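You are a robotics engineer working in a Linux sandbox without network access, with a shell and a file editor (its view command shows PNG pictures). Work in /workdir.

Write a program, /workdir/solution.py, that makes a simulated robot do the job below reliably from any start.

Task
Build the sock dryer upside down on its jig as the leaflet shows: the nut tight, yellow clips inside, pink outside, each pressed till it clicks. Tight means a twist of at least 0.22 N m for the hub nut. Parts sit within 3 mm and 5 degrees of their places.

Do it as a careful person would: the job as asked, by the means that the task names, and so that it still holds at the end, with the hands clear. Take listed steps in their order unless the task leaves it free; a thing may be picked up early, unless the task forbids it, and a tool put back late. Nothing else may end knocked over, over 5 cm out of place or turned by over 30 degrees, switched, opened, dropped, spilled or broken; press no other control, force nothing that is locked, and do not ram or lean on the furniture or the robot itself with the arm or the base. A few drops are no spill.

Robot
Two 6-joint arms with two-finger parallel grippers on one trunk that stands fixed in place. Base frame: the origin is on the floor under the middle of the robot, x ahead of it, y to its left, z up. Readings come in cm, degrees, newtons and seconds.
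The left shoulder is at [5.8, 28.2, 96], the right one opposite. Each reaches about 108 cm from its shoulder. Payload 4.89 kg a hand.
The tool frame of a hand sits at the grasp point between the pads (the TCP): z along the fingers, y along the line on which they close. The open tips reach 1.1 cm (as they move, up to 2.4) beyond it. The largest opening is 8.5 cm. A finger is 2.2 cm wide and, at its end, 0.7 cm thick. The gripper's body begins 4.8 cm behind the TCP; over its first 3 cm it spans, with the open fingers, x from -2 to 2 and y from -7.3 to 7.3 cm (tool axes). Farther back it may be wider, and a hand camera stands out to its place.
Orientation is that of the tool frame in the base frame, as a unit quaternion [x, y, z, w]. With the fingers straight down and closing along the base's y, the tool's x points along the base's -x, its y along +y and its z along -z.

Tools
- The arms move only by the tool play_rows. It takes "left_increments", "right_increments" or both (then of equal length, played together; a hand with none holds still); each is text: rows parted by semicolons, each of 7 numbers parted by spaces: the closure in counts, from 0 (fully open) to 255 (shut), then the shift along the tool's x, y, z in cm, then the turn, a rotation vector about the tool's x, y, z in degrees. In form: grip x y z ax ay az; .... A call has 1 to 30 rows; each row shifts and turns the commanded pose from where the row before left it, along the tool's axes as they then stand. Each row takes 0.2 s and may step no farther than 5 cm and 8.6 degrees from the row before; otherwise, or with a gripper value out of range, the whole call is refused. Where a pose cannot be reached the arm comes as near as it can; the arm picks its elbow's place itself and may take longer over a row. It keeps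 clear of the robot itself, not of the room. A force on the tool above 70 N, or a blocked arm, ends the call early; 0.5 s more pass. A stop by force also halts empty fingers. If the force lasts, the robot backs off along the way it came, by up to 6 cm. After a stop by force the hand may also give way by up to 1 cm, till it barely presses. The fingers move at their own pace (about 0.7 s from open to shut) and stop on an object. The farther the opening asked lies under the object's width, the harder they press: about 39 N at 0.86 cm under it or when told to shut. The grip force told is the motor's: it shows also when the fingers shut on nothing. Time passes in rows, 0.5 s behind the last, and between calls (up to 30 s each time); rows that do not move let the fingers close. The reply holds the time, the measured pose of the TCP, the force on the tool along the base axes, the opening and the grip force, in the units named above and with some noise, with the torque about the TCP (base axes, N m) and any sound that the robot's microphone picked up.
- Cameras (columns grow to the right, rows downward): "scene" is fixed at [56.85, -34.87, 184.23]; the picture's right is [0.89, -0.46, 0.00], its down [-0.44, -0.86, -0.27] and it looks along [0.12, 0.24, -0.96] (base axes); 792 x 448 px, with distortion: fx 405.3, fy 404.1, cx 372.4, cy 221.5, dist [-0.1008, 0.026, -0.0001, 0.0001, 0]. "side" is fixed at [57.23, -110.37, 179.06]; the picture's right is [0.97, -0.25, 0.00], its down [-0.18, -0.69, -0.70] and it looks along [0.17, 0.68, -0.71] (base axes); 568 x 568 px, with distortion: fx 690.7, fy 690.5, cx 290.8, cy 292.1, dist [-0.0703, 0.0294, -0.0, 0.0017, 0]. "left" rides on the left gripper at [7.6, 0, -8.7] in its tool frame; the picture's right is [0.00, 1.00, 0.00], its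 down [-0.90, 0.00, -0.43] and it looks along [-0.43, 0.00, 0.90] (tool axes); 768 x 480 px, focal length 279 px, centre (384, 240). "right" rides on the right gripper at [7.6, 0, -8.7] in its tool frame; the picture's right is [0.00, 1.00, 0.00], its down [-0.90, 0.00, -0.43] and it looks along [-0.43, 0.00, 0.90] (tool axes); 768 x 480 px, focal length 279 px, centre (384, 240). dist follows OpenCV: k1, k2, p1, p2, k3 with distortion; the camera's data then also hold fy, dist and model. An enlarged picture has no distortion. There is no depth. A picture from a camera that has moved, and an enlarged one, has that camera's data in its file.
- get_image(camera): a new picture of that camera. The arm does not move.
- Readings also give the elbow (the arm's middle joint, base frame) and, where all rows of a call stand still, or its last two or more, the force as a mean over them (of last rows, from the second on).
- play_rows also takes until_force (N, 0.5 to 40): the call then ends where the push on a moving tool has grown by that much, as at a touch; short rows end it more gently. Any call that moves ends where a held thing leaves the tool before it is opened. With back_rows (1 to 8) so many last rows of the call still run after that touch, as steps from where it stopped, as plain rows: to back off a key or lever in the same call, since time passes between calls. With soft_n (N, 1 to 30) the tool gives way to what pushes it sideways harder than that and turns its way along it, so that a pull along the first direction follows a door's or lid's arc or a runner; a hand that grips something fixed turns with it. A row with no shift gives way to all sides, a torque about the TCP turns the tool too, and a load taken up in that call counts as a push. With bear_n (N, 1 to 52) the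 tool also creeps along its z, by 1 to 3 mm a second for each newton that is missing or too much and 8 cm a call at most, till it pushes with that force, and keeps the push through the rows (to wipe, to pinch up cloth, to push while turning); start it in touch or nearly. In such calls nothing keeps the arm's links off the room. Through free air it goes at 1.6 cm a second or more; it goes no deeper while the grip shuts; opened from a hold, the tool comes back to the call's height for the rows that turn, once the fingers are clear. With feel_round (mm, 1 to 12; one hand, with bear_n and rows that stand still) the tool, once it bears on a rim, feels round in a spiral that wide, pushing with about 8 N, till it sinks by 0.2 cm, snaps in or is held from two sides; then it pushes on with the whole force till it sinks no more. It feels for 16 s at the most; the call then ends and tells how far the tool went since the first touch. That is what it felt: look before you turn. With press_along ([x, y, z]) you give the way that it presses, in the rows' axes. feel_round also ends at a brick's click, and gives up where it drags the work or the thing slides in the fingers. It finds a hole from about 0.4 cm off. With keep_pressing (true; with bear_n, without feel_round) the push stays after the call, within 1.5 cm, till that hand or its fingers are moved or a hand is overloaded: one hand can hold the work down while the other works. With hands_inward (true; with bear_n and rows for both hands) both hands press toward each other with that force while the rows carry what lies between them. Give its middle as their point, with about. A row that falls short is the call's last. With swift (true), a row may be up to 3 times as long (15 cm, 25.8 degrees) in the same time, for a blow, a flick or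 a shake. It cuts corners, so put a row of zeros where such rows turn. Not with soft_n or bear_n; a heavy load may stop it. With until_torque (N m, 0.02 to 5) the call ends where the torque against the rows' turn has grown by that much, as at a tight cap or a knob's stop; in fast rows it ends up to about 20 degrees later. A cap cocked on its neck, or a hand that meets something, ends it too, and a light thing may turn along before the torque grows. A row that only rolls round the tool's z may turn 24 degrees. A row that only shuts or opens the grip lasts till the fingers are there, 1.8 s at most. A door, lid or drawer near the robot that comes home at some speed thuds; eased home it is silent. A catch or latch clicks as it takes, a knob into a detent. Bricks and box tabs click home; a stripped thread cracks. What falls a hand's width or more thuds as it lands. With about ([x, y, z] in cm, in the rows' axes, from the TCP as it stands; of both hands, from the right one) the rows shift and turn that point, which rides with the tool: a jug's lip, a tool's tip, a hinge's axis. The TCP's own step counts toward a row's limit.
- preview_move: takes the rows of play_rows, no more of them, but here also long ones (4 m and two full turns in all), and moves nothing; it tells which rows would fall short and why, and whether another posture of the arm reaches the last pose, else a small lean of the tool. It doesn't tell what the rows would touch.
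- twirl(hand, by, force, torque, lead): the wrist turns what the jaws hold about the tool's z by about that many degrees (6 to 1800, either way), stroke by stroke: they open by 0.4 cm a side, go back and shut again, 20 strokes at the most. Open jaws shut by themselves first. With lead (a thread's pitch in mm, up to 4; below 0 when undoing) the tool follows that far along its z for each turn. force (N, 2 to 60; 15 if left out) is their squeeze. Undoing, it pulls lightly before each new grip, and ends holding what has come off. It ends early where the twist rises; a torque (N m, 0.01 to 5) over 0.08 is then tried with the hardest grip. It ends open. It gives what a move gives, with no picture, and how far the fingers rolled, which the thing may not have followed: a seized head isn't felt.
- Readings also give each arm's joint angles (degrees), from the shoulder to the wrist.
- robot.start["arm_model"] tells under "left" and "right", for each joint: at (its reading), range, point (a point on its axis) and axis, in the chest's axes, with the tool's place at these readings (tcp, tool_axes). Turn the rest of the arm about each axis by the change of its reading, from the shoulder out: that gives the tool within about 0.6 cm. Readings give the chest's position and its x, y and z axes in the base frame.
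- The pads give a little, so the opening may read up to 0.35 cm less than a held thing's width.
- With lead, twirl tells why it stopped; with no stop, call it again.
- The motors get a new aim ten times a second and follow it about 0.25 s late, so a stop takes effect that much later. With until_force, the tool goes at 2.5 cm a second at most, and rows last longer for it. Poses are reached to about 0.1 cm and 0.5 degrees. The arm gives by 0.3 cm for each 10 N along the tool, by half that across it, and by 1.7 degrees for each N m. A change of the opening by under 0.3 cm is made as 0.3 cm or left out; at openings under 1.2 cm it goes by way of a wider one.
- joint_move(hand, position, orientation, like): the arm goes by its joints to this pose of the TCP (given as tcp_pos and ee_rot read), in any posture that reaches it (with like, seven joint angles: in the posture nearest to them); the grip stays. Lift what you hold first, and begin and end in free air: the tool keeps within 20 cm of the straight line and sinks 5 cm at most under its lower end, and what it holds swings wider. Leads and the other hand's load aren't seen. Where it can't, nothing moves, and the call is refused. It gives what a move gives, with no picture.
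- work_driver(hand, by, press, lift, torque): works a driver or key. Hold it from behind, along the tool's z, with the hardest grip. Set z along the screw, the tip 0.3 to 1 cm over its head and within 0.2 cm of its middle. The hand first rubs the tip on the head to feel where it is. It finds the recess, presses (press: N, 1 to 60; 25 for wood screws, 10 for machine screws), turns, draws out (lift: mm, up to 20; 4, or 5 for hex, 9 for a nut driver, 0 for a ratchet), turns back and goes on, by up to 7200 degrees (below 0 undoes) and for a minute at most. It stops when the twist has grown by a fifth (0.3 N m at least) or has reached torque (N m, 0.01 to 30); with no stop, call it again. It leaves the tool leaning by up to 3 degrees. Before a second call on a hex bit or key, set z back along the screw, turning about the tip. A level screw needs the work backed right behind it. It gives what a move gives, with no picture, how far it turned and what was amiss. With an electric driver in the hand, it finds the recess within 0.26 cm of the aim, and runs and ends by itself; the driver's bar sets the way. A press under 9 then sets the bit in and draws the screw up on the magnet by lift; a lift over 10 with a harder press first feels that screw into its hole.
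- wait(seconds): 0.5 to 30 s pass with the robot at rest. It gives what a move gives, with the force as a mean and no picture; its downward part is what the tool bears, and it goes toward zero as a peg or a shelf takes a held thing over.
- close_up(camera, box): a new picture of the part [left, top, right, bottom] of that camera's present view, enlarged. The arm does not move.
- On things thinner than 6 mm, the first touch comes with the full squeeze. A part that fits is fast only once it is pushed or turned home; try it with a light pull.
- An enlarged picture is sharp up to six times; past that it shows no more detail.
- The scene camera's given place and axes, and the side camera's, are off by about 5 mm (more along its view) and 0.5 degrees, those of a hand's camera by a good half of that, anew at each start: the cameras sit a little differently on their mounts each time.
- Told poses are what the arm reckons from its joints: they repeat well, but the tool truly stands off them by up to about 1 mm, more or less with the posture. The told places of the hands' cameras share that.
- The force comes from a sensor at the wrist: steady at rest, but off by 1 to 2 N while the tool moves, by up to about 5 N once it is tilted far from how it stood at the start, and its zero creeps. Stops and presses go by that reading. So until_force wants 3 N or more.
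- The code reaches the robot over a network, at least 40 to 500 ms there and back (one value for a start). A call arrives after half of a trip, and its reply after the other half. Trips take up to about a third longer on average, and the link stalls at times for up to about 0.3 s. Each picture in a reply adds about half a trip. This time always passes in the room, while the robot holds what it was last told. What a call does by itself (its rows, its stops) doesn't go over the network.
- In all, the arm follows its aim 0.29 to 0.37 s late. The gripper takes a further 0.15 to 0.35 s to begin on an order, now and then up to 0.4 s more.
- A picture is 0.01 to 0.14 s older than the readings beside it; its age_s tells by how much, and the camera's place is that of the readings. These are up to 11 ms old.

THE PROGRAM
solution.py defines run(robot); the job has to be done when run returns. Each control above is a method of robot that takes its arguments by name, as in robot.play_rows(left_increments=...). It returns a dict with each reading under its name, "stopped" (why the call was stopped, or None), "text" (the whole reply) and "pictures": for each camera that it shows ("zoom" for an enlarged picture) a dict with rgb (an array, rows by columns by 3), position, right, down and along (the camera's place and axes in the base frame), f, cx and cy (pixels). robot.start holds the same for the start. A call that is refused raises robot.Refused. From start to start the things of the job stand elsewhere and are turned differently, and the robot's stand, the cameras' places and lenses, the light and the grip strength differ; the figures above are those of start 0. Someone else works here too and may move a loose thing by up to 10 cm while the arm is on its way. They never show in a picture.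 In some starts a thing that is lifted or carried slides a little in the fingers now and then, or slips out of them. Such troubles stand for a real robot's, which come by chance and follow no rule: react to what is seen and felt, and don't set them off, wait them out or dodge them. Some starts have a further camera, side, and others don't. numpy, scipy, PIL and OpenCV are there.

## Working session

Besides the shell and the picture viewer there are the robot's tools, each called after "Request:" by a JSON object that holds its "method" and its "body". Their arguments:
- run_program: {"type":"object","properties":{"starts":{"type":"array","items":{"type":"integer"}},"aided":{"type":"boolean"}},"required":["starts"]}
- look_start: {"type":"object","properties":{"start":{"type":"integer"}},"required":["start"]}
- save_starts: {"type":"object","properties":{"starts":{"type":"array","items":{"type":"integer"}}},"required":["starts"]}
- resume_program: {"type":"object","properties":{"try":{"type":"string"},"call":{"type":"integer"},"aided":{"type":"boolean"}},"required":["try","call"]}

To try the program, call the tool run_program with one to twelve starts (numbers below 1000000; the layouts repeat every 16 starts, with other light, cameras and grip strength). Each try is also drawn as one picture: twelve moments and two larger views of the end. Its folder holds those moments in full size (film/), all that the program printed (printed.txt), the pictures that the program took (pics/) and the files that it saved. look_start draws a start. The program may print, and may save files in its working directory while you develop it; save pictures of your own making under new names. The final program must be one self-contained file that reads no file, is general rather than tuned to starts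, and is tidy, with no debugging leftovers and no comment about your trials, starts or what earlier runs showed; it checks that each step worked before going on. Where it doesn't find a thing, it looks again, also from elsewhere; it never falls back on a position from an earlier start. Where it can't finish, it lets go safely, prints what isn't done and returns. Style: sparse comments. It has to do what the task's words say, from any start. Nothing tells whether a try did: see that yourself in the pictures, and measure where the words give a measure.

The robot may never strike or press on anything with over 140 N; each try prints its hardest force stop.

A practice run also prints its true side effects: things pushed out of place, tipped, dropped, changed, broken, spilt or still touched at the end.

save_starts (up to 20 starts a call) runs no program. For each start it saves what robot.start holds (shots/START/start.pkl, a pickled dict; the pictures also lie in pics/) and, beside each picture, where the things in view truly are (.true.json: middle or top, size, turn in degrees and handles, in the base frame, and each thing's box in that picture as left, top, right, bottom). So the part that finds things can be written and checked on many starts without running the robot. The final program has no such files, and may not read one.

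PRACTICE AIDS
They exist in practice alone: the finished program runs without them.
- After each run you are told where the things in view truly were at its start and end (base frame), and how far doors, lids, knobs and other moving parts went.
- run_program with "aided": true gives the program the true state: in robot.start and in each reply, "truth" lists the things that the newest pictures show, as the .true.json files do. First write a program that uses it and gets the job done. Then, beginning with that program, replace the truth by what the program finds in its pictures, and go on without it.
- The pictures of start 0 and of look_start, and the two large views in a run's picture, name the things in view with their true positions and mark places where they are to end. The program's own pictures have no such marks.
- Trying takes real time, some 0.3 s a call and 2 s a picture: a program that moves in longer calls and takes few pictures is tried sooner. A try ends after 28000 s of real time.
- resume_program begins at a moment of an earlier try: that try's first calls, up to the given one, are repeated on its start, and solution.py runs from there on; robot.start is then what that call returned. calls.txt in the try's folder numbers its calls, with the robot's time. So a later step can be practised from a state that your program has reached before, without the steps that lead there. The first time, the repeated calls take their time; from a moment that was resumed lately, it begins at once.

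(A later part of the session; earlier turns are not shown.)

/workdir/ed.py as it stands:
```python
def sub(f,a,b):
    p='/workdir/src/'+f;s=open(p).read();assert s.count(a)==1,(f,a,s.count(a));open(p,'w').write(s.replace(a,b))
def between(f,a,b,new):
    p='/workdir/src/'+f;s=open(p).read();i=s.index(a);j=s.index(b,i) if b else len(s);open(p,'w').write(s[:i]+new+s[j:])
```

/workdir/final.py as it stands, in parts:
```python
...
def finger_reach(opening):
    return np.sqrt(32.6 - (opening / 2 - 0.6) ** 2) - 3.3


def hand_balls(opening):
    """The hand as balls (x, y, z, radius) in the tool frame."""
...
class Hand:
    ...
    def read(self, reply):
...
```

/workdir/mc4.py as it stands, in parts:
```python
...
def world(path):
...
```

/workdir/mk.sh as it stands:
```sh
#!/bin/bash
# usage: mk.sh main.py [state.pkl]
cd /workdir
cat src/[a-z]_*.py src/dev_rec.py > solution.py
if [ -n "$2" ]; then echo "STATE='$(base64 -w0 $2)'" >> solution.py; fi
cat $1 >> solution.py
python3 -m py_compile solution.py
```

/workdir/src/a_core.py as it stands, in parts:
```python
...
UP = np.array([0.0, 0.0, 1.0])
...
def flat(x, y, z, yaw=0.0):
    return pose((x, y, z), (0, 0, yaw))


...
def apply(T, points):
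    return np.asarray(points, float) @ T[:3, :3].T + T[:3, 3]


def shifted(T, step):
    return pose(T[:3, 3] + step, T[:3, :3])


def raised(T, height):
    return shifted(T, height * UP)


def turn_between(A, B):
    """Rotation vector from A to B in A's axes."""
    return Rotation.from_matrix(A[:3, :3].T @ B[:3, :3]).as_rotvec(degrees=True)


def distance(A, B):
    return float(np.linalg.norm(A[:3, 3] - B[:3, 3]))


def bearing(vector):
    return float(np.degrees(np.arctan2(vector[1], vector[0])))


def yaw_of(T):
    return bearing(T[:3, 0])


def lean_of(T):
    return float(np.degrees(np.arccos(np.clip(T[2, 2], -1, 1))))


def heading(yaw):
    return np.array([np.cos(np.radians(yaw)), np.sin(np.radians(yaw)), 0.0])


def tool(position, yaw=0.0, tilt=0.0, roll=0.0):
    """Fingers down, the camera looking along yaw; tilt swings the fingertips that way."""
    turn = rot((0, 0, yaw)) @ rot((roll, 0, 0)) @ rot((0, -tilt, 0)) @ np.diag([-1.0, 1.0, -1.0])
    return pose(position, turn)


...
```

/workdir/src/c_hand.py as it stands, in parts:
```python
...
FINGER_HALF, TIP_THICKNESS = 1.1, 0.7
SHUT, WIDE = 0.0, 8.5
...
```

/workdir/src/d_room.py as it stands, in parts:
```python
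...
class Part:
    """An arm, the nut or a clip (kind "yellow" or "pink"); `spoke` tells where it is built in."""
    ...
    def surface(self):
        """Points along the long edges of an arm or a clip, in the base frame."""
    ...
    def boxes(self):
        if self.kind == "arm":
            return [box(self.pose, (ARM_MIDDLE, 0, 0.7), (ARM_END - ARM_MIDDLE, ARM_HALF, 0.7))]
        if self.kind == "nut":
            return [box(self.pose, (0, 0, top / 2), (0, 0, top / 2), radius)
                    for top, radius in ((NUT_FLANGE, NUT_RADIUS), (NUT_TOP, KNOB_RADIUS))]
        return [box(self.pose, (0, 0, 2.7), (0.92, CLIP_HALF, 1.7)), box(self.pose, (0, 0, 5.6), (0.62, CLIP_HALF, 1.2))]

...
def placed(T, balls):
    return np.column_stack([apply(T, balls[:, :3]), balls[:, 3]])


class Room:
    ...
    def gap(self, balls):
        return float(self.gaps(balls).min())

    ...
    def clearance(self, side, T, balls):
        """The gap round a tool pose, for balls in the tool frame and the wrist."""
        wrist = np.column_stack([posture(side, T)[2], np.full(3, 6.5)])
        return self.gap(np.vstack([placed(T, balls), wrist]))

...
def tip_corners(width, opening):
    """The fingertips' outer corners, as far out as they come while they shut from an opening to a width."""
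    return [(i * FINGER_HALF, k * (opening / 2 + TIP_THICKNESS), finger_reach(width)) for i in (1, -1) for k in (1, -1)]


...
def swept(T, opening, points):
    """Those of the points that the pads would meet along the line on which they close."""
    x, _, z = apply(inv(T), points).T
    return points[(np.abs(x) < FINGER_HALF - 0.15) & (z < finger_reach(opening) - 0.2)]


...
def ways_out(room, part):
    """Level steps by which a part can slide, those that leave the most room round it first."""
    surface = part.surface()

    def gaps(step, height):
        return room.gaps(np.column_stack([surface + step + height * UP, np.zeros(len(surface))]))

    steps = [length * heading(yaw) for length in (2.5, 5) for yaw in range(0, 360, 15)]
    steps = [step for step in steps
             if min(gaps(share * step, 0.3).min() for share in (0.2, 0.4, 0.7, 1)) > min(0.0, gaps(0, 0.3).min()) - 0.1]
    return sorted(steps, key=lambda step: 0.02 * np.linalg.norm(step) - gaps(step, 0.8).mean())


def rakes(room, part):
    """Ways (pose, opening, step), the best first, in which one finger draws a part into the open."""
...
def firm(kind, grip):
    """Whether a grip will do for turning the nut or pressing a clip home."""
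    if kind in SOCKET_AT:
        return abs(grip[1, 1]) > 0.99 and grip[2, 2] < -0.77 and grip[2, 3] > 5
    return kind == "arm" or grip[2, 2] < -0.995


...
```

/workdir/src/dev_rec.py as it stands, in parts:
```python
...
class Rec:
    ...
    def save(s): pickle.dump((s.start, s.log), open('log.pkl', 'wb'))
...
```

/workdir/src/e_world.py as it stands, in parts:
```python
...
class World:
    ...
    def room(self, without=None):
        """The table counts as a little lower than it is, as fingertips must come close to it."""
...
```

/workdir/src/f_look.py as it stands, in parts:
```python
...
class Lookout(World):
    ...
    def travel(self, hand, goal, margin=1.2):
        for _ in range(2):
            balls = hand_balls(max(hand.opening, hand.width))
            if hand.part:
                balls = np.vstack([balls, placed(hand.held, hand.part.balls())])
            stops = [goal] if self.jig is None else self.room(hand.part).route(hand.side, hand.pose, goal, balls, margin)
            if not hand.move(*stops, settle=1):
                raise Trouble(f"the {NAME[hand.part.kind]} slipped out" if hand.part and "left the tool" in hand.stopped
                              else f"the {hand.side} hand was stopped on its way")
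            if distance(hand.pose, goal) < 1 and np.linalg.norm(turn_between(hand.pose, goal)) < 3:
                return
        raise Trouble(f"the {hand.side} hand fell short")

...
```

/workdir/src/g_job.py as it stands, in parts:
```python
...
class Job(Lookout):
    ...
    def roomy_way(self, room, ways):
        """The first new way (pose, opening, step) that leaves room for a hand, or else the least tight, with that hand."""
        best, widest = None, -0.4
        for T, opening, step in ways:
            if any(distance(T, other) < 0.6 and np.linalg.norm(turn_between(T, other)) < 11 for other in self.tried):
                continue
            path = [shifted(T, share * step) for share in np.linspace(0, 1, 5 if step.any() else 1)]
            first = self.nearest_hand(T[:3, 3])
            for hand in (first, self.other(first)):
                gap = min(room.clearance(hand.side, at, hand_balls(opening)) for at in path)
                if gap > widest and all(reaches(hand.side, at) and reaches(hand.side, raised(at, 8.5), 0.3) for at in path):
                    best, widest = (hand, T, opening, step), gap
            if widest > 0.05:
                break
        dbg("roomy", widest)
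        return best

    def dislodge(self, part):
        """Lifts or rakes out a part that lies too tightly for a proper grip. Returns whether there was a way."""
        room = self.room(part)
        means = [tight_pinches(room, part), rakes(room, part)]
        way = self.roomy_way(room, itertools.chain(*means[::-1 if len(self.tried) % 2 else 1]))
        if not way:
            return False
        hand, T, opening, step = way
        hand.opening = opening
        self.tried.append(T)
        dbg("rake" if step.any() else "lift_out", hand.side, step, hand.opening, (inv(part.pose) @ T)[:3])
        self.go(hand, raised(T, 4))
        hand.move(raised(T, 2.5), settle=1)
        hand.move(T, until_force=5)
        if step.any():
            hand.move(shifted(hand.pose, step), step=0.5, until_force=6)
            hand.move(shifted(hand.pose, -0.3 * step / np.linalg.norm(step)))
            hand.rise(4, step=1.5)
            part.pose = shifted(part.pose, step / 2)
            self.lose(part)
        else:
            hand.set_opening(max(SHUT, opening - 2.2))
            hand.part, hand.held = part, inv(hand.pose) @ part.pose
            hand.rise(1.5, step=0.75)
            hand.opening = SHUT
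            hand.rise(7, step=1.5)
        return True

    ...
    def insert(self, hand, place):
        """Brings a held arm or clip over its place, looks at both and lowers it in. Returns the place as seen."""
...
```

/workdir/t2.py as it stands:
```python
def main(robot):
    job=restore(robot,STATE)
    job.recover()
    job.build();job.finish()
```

Request:
{"method": "resume_program", "body": {"try": "042_start12", "call": 1115, "aided": true}}

```text
start 12: the program ran to its end; ended at 3062 s after 218 calls; force stops 0; side effects: none; picture: runs/045_start12/film.png
truly, at the start (base frame, cm): dryer arm middle [68.0, 25.3, 74.7], turned 151.0 degrees; dryer arm middle [68.5, -22.4, 74.7], turned -164.0 degrees; dryer arm middle [97.1, 31.4, 74.7], turned 76.0 degrees; dryer arm middle [96.0, -27.5, 74.7], turned 66.0 degrees; dryer arm middle [67.6, 41.6, 74.7], turned 88.0 degrees; dryer arm middle [97.2, -7.7, 74.7], turned 83.0 degrees; hub nut middle [96.0, 12.1, 75.2], turned -172.0 degrees; yellow sock clip middle [80.0, 38.0, 78.0], turned -90.0 degrees; yellow sock clip middle [80.0, 32.5, 78.0], turned -90.0 degrees; yellow sock clip middle [80.0, 27.0, 78.0], turned -90.0 degrees; yellow sock clip middle [85.6, 38.0, 78.0], turned -90.0 degrees; yellow sock clip middle [85.6, 32.5, 78.0], turned -90.0 degrees; yellow sock clip middle [85.6, 27.0, 78.0], turned -90.0 degrees; pink sock clip middle [80.0, -25.0, 78.0], turned -90.0 degrees; pink sock clip middle [80.0, -30.5, 78.0], turned -90.0 degrees; pink sock clip middle [80.0, -36.0, 78.0], turned -90.0 degrees
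truly, at the end (base frame, cm): dryer arm middle [85.9, 5.4, 76.3], turned 31.0 degrees; dryer arm middle [78.0, -7.7, 76.3], turned -93.0 degrees; dryer arm middle [86.1, -3.3, 76.3], turned -29.0 degrees; dryer arm middle [70.7, -3.4, 76.3], turned -150.0 degrees; dryer arm middle [70.7, 5.3, 76.3], turned 151.0 degrees; dryer arm middle [78.2, 9.8, 76.3], turned 91.0 degrees; hub nut middle [78.4, 1.0, 78.0], turned 19.0 degrees; yellow sock clip middle [70.5, -3.6, 79.4], turned 31.0 degrees; yellow sock clip middle [78.0, -8.0, 79.4], turned -93.0 degrees; yellow sock clip middle [86.2, 5.6, 79.4], turned -149.0 degrees; yellow sock clip middle [70.4, 5.4, 79.4], turned 151.0 degrees; yellow sock clip middle [78.2, 10.1, 79.4], turned -89.0 degrees; yellow sock clip middle [86.3, -3.5, 79.4], turned -29.0 degrees; pink sock clip middle [91.0, 8.5, 79.4], turned -149.0 degrees; pink sock clip middle [78.1, 15.7, 79.4], turned -89.0 degrees; pink sock clip middle [77.7, -13.6, 79.4], turned 87.0 degrees
Trouble: the pink clip lay awkwardly and must be laid down anew.
Trouble: the pink clip lay awkwardly and must be laid down anew.
Trouble: the pink clip lay awkwardly and must be laid down anew.
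Trouble: the pink clip lay awkwardly and must be laid down anew.
Trouble: the pink clip lay awkwardly and must be laid down anew.
Trouble: the pink clip lay awkwardly and must be laid down anew.
Trouble: the pink clip lay awkwardly and must be laid down anew.
Trouble: the pink clip lay awkwardly and must be laid down anew.
Trouble: the pink clip lay awkwardly and must be laid down anew.
Trouble: no grip for the pink clip.
Trouble: no grip for the pink clip.
Trouble: no grip for the pink clip.
Not done: the pink clips; the last check.
```

```bash
cd /workdir; cat rk.sh; ./rk.sh runs/045_start12 | cut -c1-220 | head -90
```

```text
#!/bin/bash
grep -v "^       \[\|^ \[\|^off\|^checkpoint\|^base\|^jig\|^slid\|^collars" $1/log.txt | sed -e 's/array//g' -e 's/  */ /g' -e 's/M \[[^]]*\]//' | awk '/^(lift_out|rake)/{n=8} n>0{print; n--; next} /^(inspect|roomy|TROUBLE|plan|DROP)/{print}' | cut -c1-${2:-130}
plan pink inf left False
roomy -0.288
rake left [4.33 2.5 0. ] 5.5 [[ 0.505 0.749 0.429 -2.595]
 #6 play_ l t 2370.5 [85.18, 0.84, 82.66] F [1.7, -1.0, -0.5]  w 5.47 0.0 
 #7 play_ l t 2371.7 [85.17, 0.85, 81.2] F [1.8, -0.9, -0.7]  w 5.47 0.1 
 #8 play_ l t 2373.7 [85.24, 0.85, 78.88] F [0.9, -0.5, 0.7]  w 5.47 0.7 {'until_force': 5} ["stopped in row 1 (left hand): the fo
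 #9 play_ l t 2376.8 [89.57, 3.35, 78.78] F [1.4, -0.6, -1.3]  w 5.47 0.1 {'until_force': 6} 
 #10 play_ l t 2377.8 [89.31, 3.14, 78.9] F [1.7, -0.6, -1.2]  w 5.47 0.1 
 #11 play_ l t 2379.2 [89.28, 3.16, 82.85] F [1.6, -0.3, -1.4]  w 5.47 0.1 
TROUBLE the pink clip lay awkwardly and must be laid down anew
inspect pink [85.973 -1.12 75.5 ] (([[-0.369, 0.005, -0.929, 90.015],
plan pink inf left False
roomy -0.293
rake left [4.33 2.5 0. ] 5.5 [[-0.544 -0.765 0.344 -2.514]
 #26 play_ r t 2427.9 [39.93, -38.0, 104.01] F [-0.6, 1.1, -1.2]  w 2.75 0.1 
 #27 play_ l t 2433.4 [85.1, 0.79, 82.86] F [2.0, -1.1, -0.2]  w 5.47 0.0 
 #28 play_ l t 2434.5 [85.19, 0.73, 81.24] F [1.2, -1.1, -0.2]  w 5.47 0.0 
 #29 play_ l t 2436.6 [85.2, 0.86, 78.84] F [1.5, -0.4, 1.1]  w 5.47 0.1 {'until_force': 5} ["stopped in row 1 (left hand): the fo
 #30 play_ l t 2439.6 [89.46, 3.32, 78.79] F [1.0, -0.8, -0.4]  w 5.47 0.1 {'until_force': 6} 
 #31 play_ l t 2440.5 [89.25, 3.19, 78.8] F [1.8, -0.5, -0.7]  w 5.47 0.0 
 #32 play_ l t 2441.9 [89.19, 3.22, 82.79] F [1.8, -0.9, -1.1]  w 5.47 0.1 
TROUBLE the pink clip lay awkwardly and must be laid down anew
inspect pink [85.944 -1.122 75.5 ] (([[ 0.378, 0.011, -0.926, 89.996],
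plan pink inf left False
roomy -0.205
rake left [4.33 2.5 0. ] 8 [[-0.506 -0.759 -0.409 3.245]
 #47 play_ r t 2490.3 [39.95, -38.0, 104.18] F [0.1, 0.0, -0.5]  w 2.75 0.0 
 #48 play_ l t 2496.1 [86.38, 1.42, 82.23] F [1.8, -0.6, -0.2]  w 7.96 0.0 
 #49 play_ l t 2497.3 [86.3, 1.34, 80.57] F [2.2, -0.3, -0.4]  w 7.96 0.1 
 #50 play_ l t 2499.1 [86.25, 1.4, 78.16] F [2.3, -0.9, 1.3]  w 7.99 0.3 {'until_force': 5} 
 #51 play_ l t 2502.0 [90.61, 3.91, 78.13] F [1.5, -0.9, -0.5]  w 7.96 0.1 {'until_force': 6} 
 #52 play_ l t 2503.0 [90.34, 3.68, 78.11] F [1.7, -0.9, -0.7]  w 7.96 0.0 
 #53 play_ l t 2504.4 [90.35, 3.7, 82.07] F [2.3, -0.5, -0.7]  w 7.96 0.1 
TROUBLE the pink clip lay awkwardly and must be laid down anew
inspect pink [85.947 -1.102 75.5 ] (([[ 0.378, 0.012, -0.926, 90.002],
plan pink inf left False
roomy -0.243
rake left [4.33 2.5 0. ] 8 [[ 0.514 0.762 -0.394 3.245]
 #68 play_ r t 2559.8 [39.89, -38.03, 104.02] F [-0.2, 0.0, -0.7]  w 2.75 0.1 
 #69 play_ l t 2565.2 [86.48, 1.5, 82.24] F [1.9, -0.9, -0.5]  w 7.96 0.0 
 #70 play_ l t 2566.4 [86.32, 1.39, 80.54] F [2.0, -0.2, -0.3]  w 7.96 0.3 
 #71 play_ l t 2568.2 [86.35, 1.43, 78.12] F [3.2, -0.5, 2.9]  w 7.99 0.3 {'until_force': 5} 
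 #72 play_ l t 2571.1 [90.58, 3.92, 78.01] F [1.4, -1.0, -0.9]  w 7.96 0.1 {'until_force': 6} 
 #73 play_ l t 2572.1 [90.37, 3.8, 77.96] F [1.8, -1.1, -0.2]  w 7.96 0.0 
 #74 play_ l t 2573.5 [90.28, 3.77, 81.97] F [2.1, -0.7, -1.1]  w 7.96 0.1 
TROUBLE the pink clip lay awkwardly and must be laid down anew
inspect pink [85.993 -1.113 75.5 ] (([[ 0.373, 0.021, -0.927, 90.029],
plan pink inf left False
roomy -0.308
rake left [4.33 2.5 0. ] 3.5 [[-0.511 -0.756 -0.409 1.948]
 #89 play_ r t 2628.4 [39.82, -37.84, 104.18] F [0.5, 0.5, -0.7]  w 2.75 0.1 
 #90 play_ l t 2634.2 [84.36, 0.56, 82.78] F [2.1, -0.4, -0.4]  w 3.47 0.1 
 #91 play_ l t 2635.4 [84.24, 0.35, 81.51] F [1.8, -0.6, -0.2]  w 3.47 0.1 
 #92 play_ l t 2637.4 [84.33, 0.34, 79.18] F [2.7, 0.0, 0.5]  w 3.47 0.0 {'until_force': 5} ["stopped in row 1 (left hand): the fo
 #93 play_ l t 2640.4 [88.6, 2.85, 79.14] F [2.3, -0.6, -0.4]  w 3.47 0.1 {'until_force': 6} 
 #94 play_ l t 2641.3 [88.38, 2.65, 79.17] F [2.1, -0.3, -0.8]  w 3.47 0.0 
 #95 play_ l t 2642.7 [88.36, 2.68, 83.17] F [2.3, -0.9, -1.1]  w 3.47 0.1 
TROUBLE the pink clip lay awkwardly and must be laid down anew
inspect pink [85.929 -1.111 75.5 ] (([[-0.378, -0.011, -0.926, 90.027],
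plan pink inf left False
roomy -0.258
rake left [4.33 2.5 0. ] 3.5 [[-0.505 -0.758 0.412 -1.953]
 #109 play_ r t 2698.2 [39.95, -38.06, 104.06] F [-0.1, 0.1, -0.6]  w 2.75 0.1 
 #110 play_ l t 2703.6 [84.24, 0.39, 82.83] F [2.4, -0.1, -0.3]  w 3.47 0.0 
 #111 play_ l t 2704.8 [84.38, 0.33, 81.56] F [2.2, 0.0, -0.2]  w 3.47 0.1 
 #112 play_ l t 2706.6 [84.34, 0.39, 79.16] F [1.9, 0.4, 3.4]  w 3.47 0.1 {'until_force': 5} 
 #113 play_ l t 2709.6 [88.57, 2.85, 78.91] F [2.3, -0.1, -1.0]  w 3.47 0.2 {'until_force': 6} 
 #114 play_ l t 2710.6 [88.31, 2.65, 78.94] F [2.2, -0.4, -0.9]  w 3.47 0.1 
 #115 play_ l t 2711.9 [88.3, 2.66, 82.96] F [2.6, -0.2, -0.9]  w 3.47 0.0 
TROUBLE the pink clip lay awkwardly and must be laid down anew
inspect pink [85.97 -1.112 75.5 ] (([[ 0.377, 0.004, -0.926, 90.025],
plan pink inf left False
roomy -0.292
rake left [4.33 2.5 0. ] 5.5 [[ 0.378 0.759 -0.529 2.07 ]
 #130 play_ r t 2767.6 [39.9, -37.92, 104.01] F [0.2, 0.2, -0.2]  w 2.75 0.0 
 #131 play_ l t 2773.1 [85.63, 0.01, 82.66] F [2.9, -0.8, -0.1]  w 5.47 0.0 
 #132 play_ l t 2774.3 [85.73, -0.1, 81.32] F [2.9, -0.2, -0.2]  w 5.47 0.1 
 #133 play_ l t 2776.3 [85.77, 0.0, 79.05] F [3.4, 0.0, 0.1]  w 5.47 0.4 {'until_force': 5} ["stopped in row 1 (left hand): the fo
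 #134 play_ l t 2779.3 [89.99, 2.56, 79.06] F [2.5, -0.6, -1.0]  w 5.47 0.1 {'until_force': 6} 
 #135 play_ l t 2780.2 [89.74, 2.33, 79.08] F [3.5, 0.3, -0.7]  w 5.47 0.0 
 #136 play_ l t 2781.6 [89.72, 2.35, 83.09] F [3.6, -0.4, -1.1]  w 5.47 0.1 
TROUBLE the pink clip lay awkwardly and must be laid down anew
inspect pink [85.983 -1.123 75.5 ] (([[ 0.377, 0.018, -0.926, 90.027],
plan pink inf left False
roomy -0.321
rake left [4.33 2.5 0. ] 5.5 [[-0.387 -0.762 -0.519 2.054]
 #150 play_ r t 2837.7 [39.8, -38.07, 104.0] F [-0.3, -0.1, -0.6]  w 2.75 0.0 
 #151 play_ l t 2843.6 [85.7, -0.01, 82.95] F [3.1, -0.2, -0.5]  w 5.47 0.1 
 #152 play_ l t 2844.7 [85.66, -0.02, 81.34] F [2.7, -0.3, -0.3]  w 5.47 0.0 
 #153 play_ l t 2847.1 [85.74, 0.03, 79.1] F [3.1, -0.7, 0.3]  w 5.47 0.0 {'until_force': 5} ["stopped in row 1 (left hand): the f
```

View /workdir/runs/045_start12/film.png

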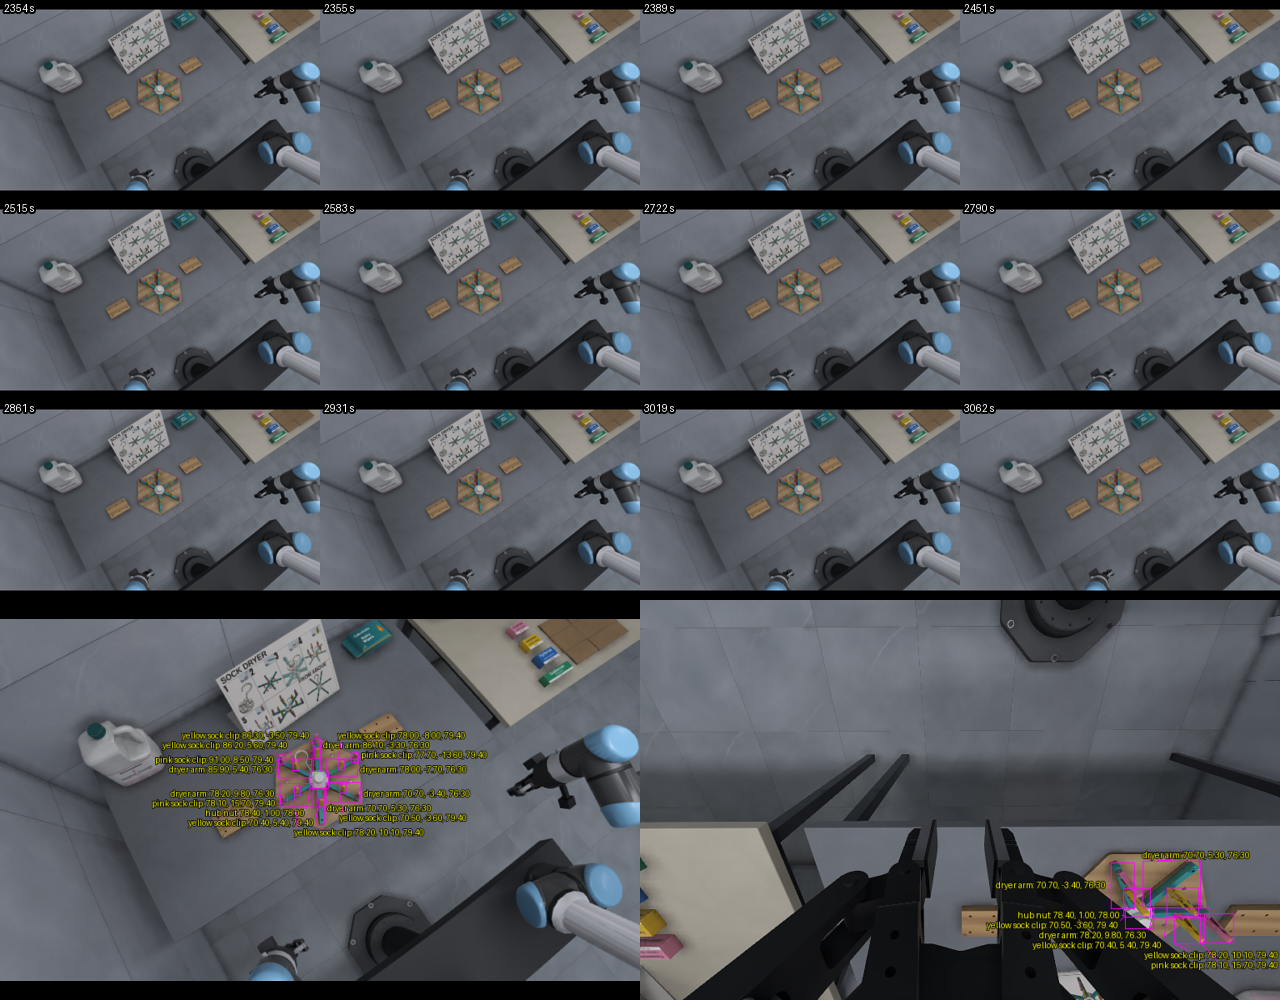

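```bash
cd /workdir; ls runs/045_start12/pics | head -30; python3 - <<'EOF'
from PIL import Image
import glob
fs=sorted(glob.glob('/workdir/runs/045_start12/pics/*zoom*.png'))
print(fs[:8])
ims=[Image.open(f).convert('RGB') for f in fs[2:5]]
w=640
ims=[i.resize((w,int(i.height*w/i.width))) for i in ims]
M=Image.new('RGB',(w*2,ims[0].height*2))
for k,i in enumerate(ims): M.paste(i,((k%2)*w,(k//2)*ims[0].height))
M.save('/workdir/v/s.png')
EOF
grep -A3 "^inspect" runs/045_start12/log.txt | head -8
```

```text
1187_scene.json
1187_scene.png
1190_zoom.json
1190_zoom.png
1191_scene.json
1191_scene.png
1202_zoom.json
1202_zoom.png
1203_scene.json
1203_scene.png
1205_right.json
1205_right.png
1207_zoom.json
1207_zoom.png
1209_zoom.json
1209_zoom.png
1211_zoom.json
1211_zoom.png
1223_zoom.json
1223_zoom.png
1224_scene.json
1224_scene.png
1226_right.json
1226_right.png
1228_zoom.json
1228_zoom.png
1230_zoom.json
1230_zoom.png
1232_zoom.json
1232_zoom.png
['/workdir/runs/045_start12/pics/1190_zoom.png', '/workdir/runs/045_start12/pics/1202_zoom.png', '/workdir/runs/045_start12/pics/1207_zoom.png', '/workdir/runs/045_start12/pics/1209_zoom.png', '/workdir/runs/045_start12/pics/1211_zoom.png', '/workdir/runs/045_start12/pics/1223_zoom.png', '/workdir/runs/045_start12/pics/1228_zoom.png', '/workdir/runs/045_start12/pics/1230_zoom.png']
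inspect pink [85.973 -1.12  75.5  ] (array([[-0.369,  0.005, -0.929, 90.015],
       [-0.891, -0.287,  0.353, -3.137],
       [-0.265,  0.958,  0.111, 75.814]]), 0.49601063829787234, 752, 'T:est-true [ -4.04 -10.34  -3.21] yaw 36.5 tilt 83.6/0')
settled [0. 0. 0.] T:est-true [ -4.04 -10.34  -3.21] yaw 36.5 tilt 83.6/0
--
inspect pink [85.944 -1.122 75.5  ] (array([[ 0.378,  0.011, -0.926, 89.996],
       [ 0.863,  0.357,  0.357, -3.132],
       [ 0.334, -0.934,  0.126, 75.848]]), 0.5078947368421053, 760, 'T:est-true [ -4.05 -10.32  -3.12] yaw 35.3 tilt 82.8/0')
```

View /workdir/v/s.png

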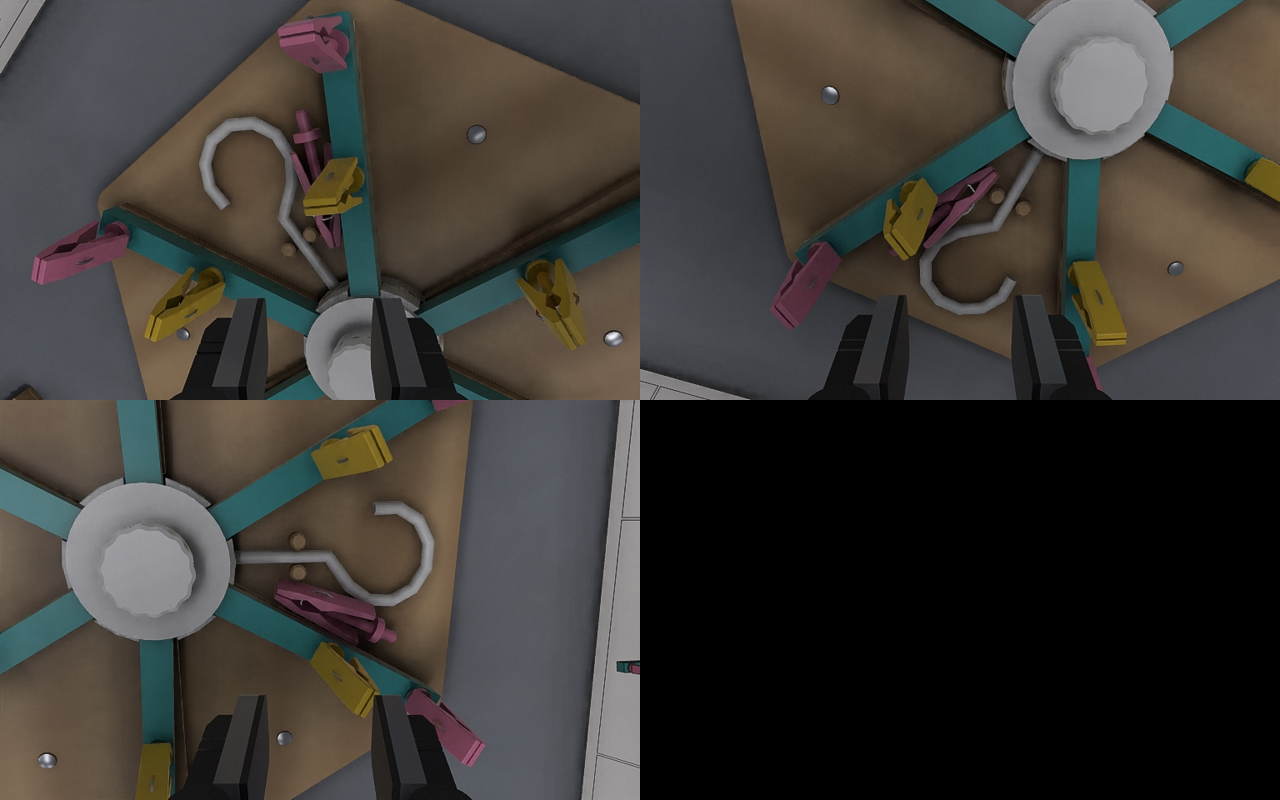

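```bash
cd /workdir; ls runs/045_start12/*.pkl; cat /tmp/m.py
```

```text
runs/045_start12/log.pkl
runs/045_start12/state_118.pkl
runs/045_start12/state_138.pkl
runs/045_start12/state_14.pkl
runs/045_start12/state_158.pkl
runs/045_start12/state_178.pkl
runs/045_start12/state_191.pkl
runs/045_start12/state_204.pkl
runs/045_start12/state_3.pkl
runs/045_start12/state_35.pkl
runs/045_start12/state_56.pkl
runs/045_start12/state_77.pkl
runs/045_start12/state_97.pkl
import sys; sys.path.insert(0,'/workdir')
from mc4 import *
job=world(sys.argv[1]); p=[x for x in job.parts if x.fallen][0]; room=job.room(p); t=time.time()

res=[(max([room.clearance(s,T,hand_balls(o)) for s in('left','right') if reaches(s,T) and reaches(s,raised(T,8.5),.3)],default=-9),o,apply(inv(p.pose),apply(T,(0,0,finger_reach(o)))).round(1),round(180-lean_of(T))) for T,o,_ in tight_pinches(room,p)]
print(len(res),time.time()-t)
for r in sorted(res,key=lambda r:-r[0])[:6]: print(r)
res=[(min(room.clearance('left',shifted(T,k*st),hand_balls(o)) for k in (0,.5,1)),st.round(1),o) for T,o,st in rakes(room,p)]
for r in sorted(res,key=lambda r:-r[0])[:3]: print(r)
```

```bash
cd /workdir; sed -n 1,25p mc4.py | cut -c1-200; cat > /tmp/w.py <<'EOF'
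import sys; sys.path.insert(0,'/workdir')
from mc4 import *
job=world('runs/045_start12/state_14.pkl')
T=np.eye(4); T[:3]=[[0.378,0.011,-0.926,89.996],[0.863,0.357,0.357,-3.132],[0.334,-0.934,0.126,75.848]]
T[:3,:3]=Rotation.from_matrix(T[:3,:3]).as_matrix()
p=Part('pink',T); p.fallen=True; room=job.room()
print(len(job.parts), yaw_of(job.jig), job.jig[:3,3])
s=p.surface()
def gaps(step,h): return room.gaps(np.column_stack([s+step+h*UP,np.zeros(len(s))]))
print(gaps(0,.3).min())
for yaw in range(-60,45,5):
    print(yaw,[round(gaps(l*heading(yaw),.3).min(),2) for l in (.5,1,1.75,2.5,3.5,5)])
print([ (round(bearing(x)),round(np.linalg.norm(x),1)) for x in ways_out(room,p)])
EOF
python3 /tmp/w.py
```

```text
import sys,pickle,time
import numpy as np
g={}
import glob
for f in sorted(glob.glob('src/[a-z]_*.py')): exec(compile(open(f).read(),f,'exec'),g)
globals().update(g); wrap=lambda a:(a+180)%360-180; g['dbg']=lambda *a:0
def world(path):
    d=pickle.load(open(path,'rb')); job=Job.__new__(Job); job.__dict__.update(d); job.tried=[]
    job.parts=[]
    for x in d['parts']:
        p=Part.__new__(Part); p.fallen=False; p.__dict__.update(x); job.parts.append(p)
    job.hands=[]
    for x in d['hands']:
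        h=Hand.__new__(Hand); h.__dict__.update(x); h.part=None; h.pose=h.rest; job.hands.append(h)
    return job
def scatter(job,rng,touch):
    room=job.room()
    while True:
        r=rng.uniform(4,14)*heading(rng.uniform(0,360))
        T=job.jig@flat(r[0],r[1],PLATE_TOP,rng.uniform(0,360))@flat(-3.4,0,0)@CLIP_LYING[rng.integers(2) if rng.random()<.8 else 2]
        p=Part('pink',T); 
        def gap(T):
            s=Part('pink',T).surface(); s[:,2]=np.maximum(s[:,2],TABLE+PLATE_TOP+.3); return room.gap(np.column_stack([s,np.zeros(len(s))]))
        if gap(T)<0.01: continue
        if touch:
18 -0.011265263252535277 [78.29198612  1.09102165 74.00104896]
0.02102182696960492
-60 [np.float64(-0.2), np.float64(-0.4), np.float64(-0.52), np.float64(-0.53), np.float64(-0.62), np.float64(-0.68)]
-55 [np.float64(-0.17), np.float64(-0.35), np.float64(-0.4), np.float64(-0.68), np.float64(-0.54), np.float64(-0.58)]
-50 [np.float64(-0.14), np.float64(-0.29), np.float64(-0.4), np.float64(-0.52), np.float64(-0.58), np.float64(-0.51)]
-45 [np.float64(-0.09), np.float64(-0.21), np.float64(-0.39), np.float64(-0.4), np.float64(-0.56), np.float64(-0.47)]
-40 [np.float64(-0.06), np.float64(-0.14), np.float64(-0.26), np.float64(-0.38), np.float64(-0.46), np.float64(-0.54)]
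-35 [np.float64(-0.03), np.float64(-0.06), np.float64(-0.13), np.float64(-0.19), np.float64(-0.27), np.float64(-0.39)]
-30 [np.float64(0.02), np.float64(0.01), np.float64(0.01), np.float64(0.0), np.float64(-0.01), np.float64(-0.02)]
-25 [np.float64(0.06), np.float64(0.09), np.float64(0.15), np.float64(0.21), np.float64(0.29), np.float64(0.41)]
-20 [np.float64(0.1), np.float64(0.18), np.float64(0.3), np.float64(0.43), np.float64(0.59), np.float64(0.7)]
-15 [np.float64(0.14), np.float64(0.27), np.float64(0.45), np.float64(0.64), np.float64(0.7), np.float64(0.7)]
-10 [np.float64(0.18), np.float64(0.35), np.float64(0.6), np.float64(0.7), np.float64(0.7), np.float64(0.7)]
-5 [np.float64(0.22), np.float64(0.43), np.float64(0.67), np.float64(0.7), np.float64(0.69), np.float64(0.67)]
0 [np.float64(0.26), np.float64(0.5), np.float64(0.65), np.float64(0.7), np.float64(0.56), np.float64(0.54)]
5 [np.float64(0.3), np.float64(0.52), np.float64(0.6), np.float64(0.55), np.float64(0.43), np.float64(0.47)]
10 [np.float64(0.33), np.float64(0.5), np.float64(0.56), np.float64(0.42), np.float64(0.31), np.float64(0.37)]
15 [np.float64(0.36), np.float64(0.49), np.float64(0.49), np.float64(0.34), np.float64(0.23), np.float64(0.29)]
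20 [np.float64(0.39), np.float64(0.48), np.float64(0.46), np.float64(0.26), np.float64(0.16), np.float64(0.22)]
25 [np.float64(0.42), np.float64(0.44), np.float64(0.41), np.float64(0.18), np.float64(0.1), np.float64(0.15)]
30 [np.float64(0.44), np.float64(0.41), np.float64(0.33), np.float64(0.1), np.float64(0.05), np.float64(0.1)]
35 [np.float64(0.46), np.float64(0.4), np.float64(0.26), np.float64(0.05), np.float64(-0.0), np.float64(0.05)]
40 [np.float64(0.45), np.float64(0.4), np.float64(0.2), np.float64(-0.0), np.float64(-0.0), np.float64(-0.0)]
[(0, np.float64(5.0)), (15, np.float64(5.0)), (30, np.float64(5.0)), (-15, np.float64(5.0)), (45, np.float64(5.0)), (15, np.float64(2.5)), (30, np.float64(2.5)), (0, np.float64(2.5)), (45, np.float64(2.5)), (60, np.float64(5.0)), (60, np.float64(2.5)), (75, np.float64(2.5)), (90, np.float64(2.5)), (105, np.float64(2.5)), (-15, np.float64(2.5)), (120, np.float64(2.5)), (135, np.float64(2.5)), (-30, np.float64(5.0)), (-30, np.float64(2.5))]
```

```bash
cd /workdir; cat > /tmp/e.py <<'EOF'
from ed import *
between('d_room.py','def rakes(','def firm(','''def rakes(room, part):
    """Ways (pose, opening, step), the best first, in which one finger draws a part into the open, or both, shut, push it."""
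    surface, itself = part.surface(), Room(part.boxes())
    options = sorted((abs(aside) + abs(tilt) / 20 + extra, aside, tilt, flip, opening)
                     for aside in (0, 0.4, -0.4, 0.8, -0.8) for tilt in range(-32, 33, 8) for flip in (90, -90)
                     for opening, extra in ((5.5, 0), (3.5, 0.4), (8, 0.5), (SHUT, 0.3)))
    for step in ways_out(room, part):
        way = step / np.linalg.norm(step)
        rear = surface[surface @ way < np.min(surface @ way) + 0.15]
        low = max(surface[:, 2].min() + 0.12, rear[:, 2].min() - 0.45)
        for _, aside, tilt, flip, opening in options:
            ahead = -TIP_THICKNESS if opening == SHUT else opening / 2
            T = tool(rear.mean(0) + (ahead - 0.45) * way, bearing(way) + flip, tilt) @ flat(aside, 0, -finger_reach(opening))
            T = raised(T, low - apply(T, tip_corners(opening, opening))[:, 2].min())
            if len(swept(T, opening, rear)) and itself.gap(placed(T, hand_balls(opening))) > -0.05:
                yield T, opening, step


''')
EOF
PYTHONPATH=. python3 /tmp/e.py; cat >> /tmp/w.py <<'EOF'
t=time.time()
res=[(round(min(room.clearance('left',shifted(T,k*st),hand_balls(o)) for k in (0,.25,.5,.75,1)),2),round(bearing(st)),round(np.linalg.norm(st),1),o,round(180-lean_of(T)),apply(T,(0,0,finger_reach(o))).round(1)) for T,o,st in rakes(room,p)]
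print(len(res),time.time()-t)
for r in sorted(res,key=lambda r:-r[0])[:12]: print(r)
print([r for r in res if r[0]>0.05][:3])
EOF
python3 /tmp/w.py | tail -14
```

```text
3766 4.104925870895386
(-0.1, 135, np.float64(2.5), 0.0, 16, array([91. , -3.9, 75.6]))
(-0.1, 135, np.float64(2.5), 0.0, 16, array([91. , -3.9, 75.6]))
(-0.12, 135, np.float64(2.5), 0.0, 16, array([90.7, -4.2, 75.6]))
(-0.12, 135, np.float64(2.5), 0.0, 16, array([90.7, -4.2, 75.6]))
(-0.14, 135, np.float64(2.5), 0.0, 8, array([91.3, -3.6, 75.5]))
(-0.14, 135, np.float64(2.5), 0.0, 8, array([91.3, -3.6, 75.5]))
(-0.19, -15, np.float64(5.0), 8, 16, array([87.3, -0.9, 75.9]))
(-0.21, 30, np.float64(5.0), 5.5, 8, array([85.3,  0.6, 76.8]))
(-0.21, 30, np.float64(5.0), 5.5, 8, array([85.3,  0.6, 76.8]))
(-0.21, 30, np.float64(5.0), 3.5, 8, array([84.5,  0.1, 76.8]))
(-0.21, 30, np.float64(5.0), 3.5, 8, array([84.5,  0.1, 76.8]))
(-0.21, 30, np.float64(5.0), 8, 8, array([86.4,  1.2, 76.8]))
[]
```

```bash
cd /workdir; cat >> /tmp/w.py <<'EOF'
print('----')
print(s[-8:].round(2))
out=[]
for T,o,st in rakes(room,p):
    if round(bearing(st)) in(-15,-30,0) and np.linalg.norm(st)<3:
        worst=[]
        for k in (0,.5,1):
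            b=placed(shifted(T,k*st),hand_balls(o)); gs=room.gaps(b); i=gs.argmin(); worst.append((round(gs[i],2),hand_balls(o)[i].round(1).tolist(),b[i,:3].round(1).tolist()))
        out.append((min(w[0] for w in worst),round(bearing(st)),o,round(180-lean_of(T)),min(worst)))
for r in sorted(out,key=lambda r:-r[0])[:24:2]: print(r)
EOF
python3 /tmp/w.py | sed -n '/----/,$p' | sed 's/np.float64//g'
```

```text
----
[[84.12 -0.31 76.23]
 [84.11 -0.73 77.33]
 [83.87 -0.9  76.  ]
 [83.85 -1.32 77.1 ]
 [83.81 -0.25 76.25]
 [83.8  -0.67 77.35]
 [83.6  -0.74 76.06]
 [83.59 -1.16 77.16]]
((-0.19), -15, 8, 16, ((-0.19), [-0.8, 4.4, 0.9, 0.4], [84.5, 0.7, 76.0]))
((-0.21), -15, 0.0, 16, ((-0.21), [0.8, -0.4, 2.0, 0.4], [85.0, 0.6, 76.0]))
((-0.22), -15, 8, 8, ((-0.22), [-0.8, 4.4, 0.9, 0.4], [84.5, 0.7, 76.0]))
((-0.25), -15, 0.0, 8, ((-0.25), [-0.8, 0.4, 2.0, 0.4], [85.0, 0.6, 76.0]))
((-0.25), -30, 8, 8, ((-0.25), [-0.8, 4.4, 0.9, 0.4], [84.7, 0.3, 76.0]))
((-0.25), -30, 8, 8, ((-0.25), [-0.8, 4.4, 0.9, 0.4], [84.9, 0.7, 76.0]))
((-0.27), -15, 8, 24, ((-0.27), [0.8, 4.4, 0.9, 0.4], [82.8, -0.7, 76.7]))
((-0.32), -30, 0.0, 16, ((-0.32), [0.8, -0.4, 2.0, 0.4], [84.9, -1.9, 76.5]))
((-0.32), -30, 0.0, 24, ((-0.32), [0.0, 0.0, -8.8, 4.0], [85.0, 4.0, 86.3]))
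((-0.35), -15, 8, 0, ((-0.35), [0.0, 0.0, -8.8, 4.0], [87.3, -0.9, 85.7]))
((-0.4), -30, 8, 16, ((-0.4), [0.8, -4.4, 0.9, 0.4], [92.4, -6.2, 76.5]))
((-0.41), -15, 8, 8, ((-0.41), [0.5, 4.6, 0.1, 0.6], [82.6, -0.4, 77.0]))
```

```bash
cd /workdir; cat > /tmp/e.py <<'EOF'
from ed import *
sub('d_room.py','''    options = sorted((abs(aside) + abs(tilt) / 20 + extra, aside, tilt, flip, opening)
                     for aside in (0, 0.4, -0.4, 0.8, -0.8) for tilt in range(-32, 33, 8) for flip in (90, -90)
                     for opening, extra in ((5.5, 0), (3.5, 0.4), (8, 0.5), (SHUT, 0.3)))
''','''    options = sorted((abs(aside) + abs(tilt) / 20 + 2 * lift + extra, aside, tilt, flip, lift, opening)
                     for aside in (0, 0.4, -0.4, 0.8, -0.8) for tilt in range(-32, 33, 8) for flip in (90, -90)
                     for lift in (0, 0.45) for opening, extra in ((5.5, 0), (3.5, 0.4), (8, 0.5), (SHUT, 0.3)))
''')
sub('d_room.py','for _, aside, tilt, flip, opening in options:','for _, aside, tilt, flip, lift, opening in options:')
sub('d_room.py','T = raised(T, low - apply(T, tip_corners(opening, opening))[:, 2].min())','T = raised(T, low + lift - apply(T, tip_corners(opening, opening))[:, 2].min())')
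EOF
PYTHONPATH=. python3 /tmp/e.py; python3 /tmp/w.py | sed -n '/^[0-9]* [0-9.]*$/,/----/p' | sed 's/np.float64//g'
```

```text
5612 4.433915376663208
(-0.1, 135, (2.5), 0.0, 16, array([91. , -3.9, 75.6]))
(-0.1, 135, (2.5), 0.0, 16, array([91. , -3.9, 75.6]))
(-0.12, 135, (2.5), 0.0, 16, array([90.7, -4.2, 75.6]))
(-0.12, 135, (2.5), 0.0, 16, array([90.7, -4.2, 75.6]))
(-0.14, 135, (2.5), 0.0, 8, array([91.3, -3.6, 75.5]))
(-0.14, 135, (2.5), 0.0, 8, array([91.3, -3.6, 75.5]))
(-0.19, -15, (5.0), 8, 16, array([87.3, -0.9, 75.9]))
(-0.21, 30, (5.0), 5.5, 8, array([85.3,  0.6, 76.8]))
(-0.21, 30, (5.0), 5.5, 8, array([85.3,  0.6, 76.8]))
(-0.21, 30, (5.0), 3.5, 8, array([84.5,  0.1, 76.8]))
(-0.21, 30, (5.0), 3.5, 8, array([84.5,  0.1, 76.8]))
(-0.21, 30, (5.0), 8, 8, array([86.4,  1.2, 76.8]))
[]
----
```

```bash
cd /workdir; cat > /tmp/w2.py <<'EOF'
exec(open('/tmp/w.py').read().split('print(gaps(0')[0])
way=heading(-20); surface=s
rear = surface[surface @ way < np.min(surface @ way) + 0.15]; print(rear.round(2))
out=[]
for opening in (0,8):
 for aside in np.arange(-1.2,1.3,.3):
  for tilt in range(-32,33,4):
   for z in np.arange(75.6,77,.15):
    for back in (.3,.6):
     ahead=-TIP_THICKNESS if opening==0 else opening/2
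     T = tool(rear.mean(0) + (ahead - back) * way, bearing(way) + 90, tilt) @ flat(aside, 0, -finger_reach(opening))
     T = raised(T, z - apply(T, tip_corners(opening, opening))[:, 2].min())
     if not len(swept(T,opening,rear)): continue
     worst=[]
     for k in (0,.5,1):
        b=placed(shifted(T,k*2.5*way),hand_balls(opening)); gs=room.gaps(b); i=gs.argmin(); worst.append((round(gs[i],2),hand_balls(opening)[i].round(1).tolist(),b[i,:3].round(1).tolist()))
     out.append((min(w[0] for w in worst),opening,round(aside,1),tilt,round(z,2),back,min(worst)))
for r in sorted(out,key=lambda r:-r[0])[:14]: print(r)
EOF
python3 /tmp/w2.py | sed 's/np.float64//g'
```

```text
18 -0.011265263252535277 [78.29198612  1.09102165 74.00104896]
[[83.81 -0.25 76.25]
 [83.6  -0.74 76.06]
 [83.59 -1.16 77.16]]
((0.03), 8, (-0.9), -4, (75.9), 0.6, ((0.03), [-0.8, 4.4, 0.9, 0.4], [84.5, 0.8, 76.3]))
((0.03), 8, (0.9), -32, (76.5), 0.3, ((0.03), [0.0, 4.4, 0.9, 0.4], [82.9, -1.0, 77.4]))
((0.02), 0, (-1.2), -4, (75.9), 0.3, ((0.02), [-0.8, -0.4, 2.0, 0.4], [84.9, 0.9, 76.3]))
((0.02), 0, (-0.9), -4, (75.9), 0.3, ((0.02), [-0.8, -0.4, 2.0, 0.4], [84.8, 0.6, 76.3]))
((0.02), 8, (-1.2), -4, (75.9), 0.3, ((0.02), [-0.8, 4.4, 0.9, 0.4], [84.9, 0.9, 76.3]))
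((0.02), 8, (-1.2), -4, (75.9), 0.6, ((0.02), [-0.8, 4.4, 0.9, 0.4], [84.6, 1.0, 76.3]))
((0.02), 8, (-0.9), -4, (75.9), 0.3, ((0.02), [-0.8, 4.4, 0.9, 0.4], [84.8, 0.6, 76.3]))
((0.02), 8, (0.9), -24, (76.65), 0.3, ((0.02), [-0.8, 4.4, 0.9, 0.4], [83.1, -0.5, 77.1]))
((-0.0), 0, (0.0), -16, (76.5), 0.3, ((-0.0), [0.8, 0.4, 2.0, 0.4], [82.2, -0.8, 77.3]))
((-0.0), 8, (0.0), -16, (76.5), 0.3, ((-0.0), [0.8, 4.4, 0.9, 0.4], [82.8, -1.1, 77.3]))
((-0.0), 8, (0.0), -16, (76.5), 0.6, ((-0.0), [0.8, 4.4, 0.9, 0.4], [82.6, -1.0, 77.3]))
((0.0), 8, (0.9), -32, (76.5), 0.6, ((0.0), [-0.8, 4.4, 0.9, 0.4], [82.8, -0.3, 77.0]))
((-0.01), 8, (0.9), -20, (76.65), 0.3, ((-0.01), [-0.8, 4.4, 0.9, 0.4], [83.1, -0.5, 77.1]))
((-0.02), 0, (-1.2), 0, (75.9), 0.3, ((-0.02), [0.5, 0.6, 1.2, 0.6], [82.4, 0.5, 77.1]))
```

```bash
cd /workdir; cat > /tmp/e.py <<'EOF'
from ed import *
sub('d_room.py','''                     for aside in (0, 0.4, -0.4, 0.8, -0.8) for tilt in range(-32, 33, 8) for flip in (90, -90)
                     for lift in (0, 0.45) for''','''                     for aside in (0, 0.45, -0.45, 0.9, -0.9) for tilt in range(-30, 31, 5) for flip in (90, -90)
                     for lift in (0, 0.35) for''')
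sub('d_room.py','for length in (2.5, 5) for yaw in range(0, 360, 15)]','for length in (2.5, 5) for yaw in range(0, 360, 10)]')
EOF
PYTHONPATH=. python3 /tmp/e.py; python3 /tmp/w.py | sed -n '/^[0-9]* [0-9.]*$/,/----/p' | sed 's/np.float64//g'
```

```text
11866 9.219686508178711
(-0.02, 50, (2.5), 0.0, 20, array([83.6, -2.6, 77.3]))
(-0.02, 50, (2.5), 0.0, 20, array([83.6, -2.6, 77.3]))
(-0.04, 50, (2.5), 0.0, 15, array([83.6, -2.6, 77.2]))
(-0.04, 50, (2.5), 0.0, 15, array([83.6, -2.6, 77.2]))
(-0.06, 50, (2.5), 0.0, 10, array([83.6, -2.6, 77.1]))
(-0.06, 50, (2.5), 0.0, 10, array([83.6, -2.6, 77.1]))
(-0.09, 50, (5.0), 0.0, 5, array([83.2, -2.3, 77. ]))
(-0.09, 50, (5.0), 0.0, 5, array([83.2, -2.3, 77. ]))
(-0.09, 50, (5.0), 0.0, 5, array([83.6, -2.6, 77. ]))
(-0.09, 50, (5.0), 0.0, 5, array([83.6, -2.6, 77. ]))
(-0.09, 50, (5.0), 0.0, 5, array([82.6, -1.7, 77. ]))
(-0.09, 50, (5.0), 0.0, 5, array([82.6, -1.7, 77. ]))
[]
----
```

```bash
cd /workdir; cat > /tmp/e.py <<'EOF'
from ed import *
sub('g_job.py','''            if any(distance(T, other) < 0.6 and np.linalg.norm(turn_between(T, other)) < 11 for other in self.tried):
                continue
''','''            if any(np.linalg.norm(step - other_step) < 0.1 and (step.any() or is_near(T, other, 0.6, 11))
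                   for other, other_step in self.tried):
                continue
''')
sub('g_job.py','self.tried.append(T)','self.tried.append((T, step))')
sub('a_core.py','''def bearing(vector):''','''def is_near(A, B, length, angle):
    return distance(A, B) < length and np.linalg.norm(turn_between(A, B)) < angle


def bearing(vector):''')
sub('f_look.py','if distance(hand.pose, goal) < 1 and np.linalg.norm(turn_between(hand.pose, goal)) < 3:','if is_near(hand.pose, goal, 1, 3):')
EOF
PYTHONPATH=. python3 /tmp/e.py; ./mk.sh t2.py runs/042_start12/state_1115.pkl
```

```text
(no output)
```

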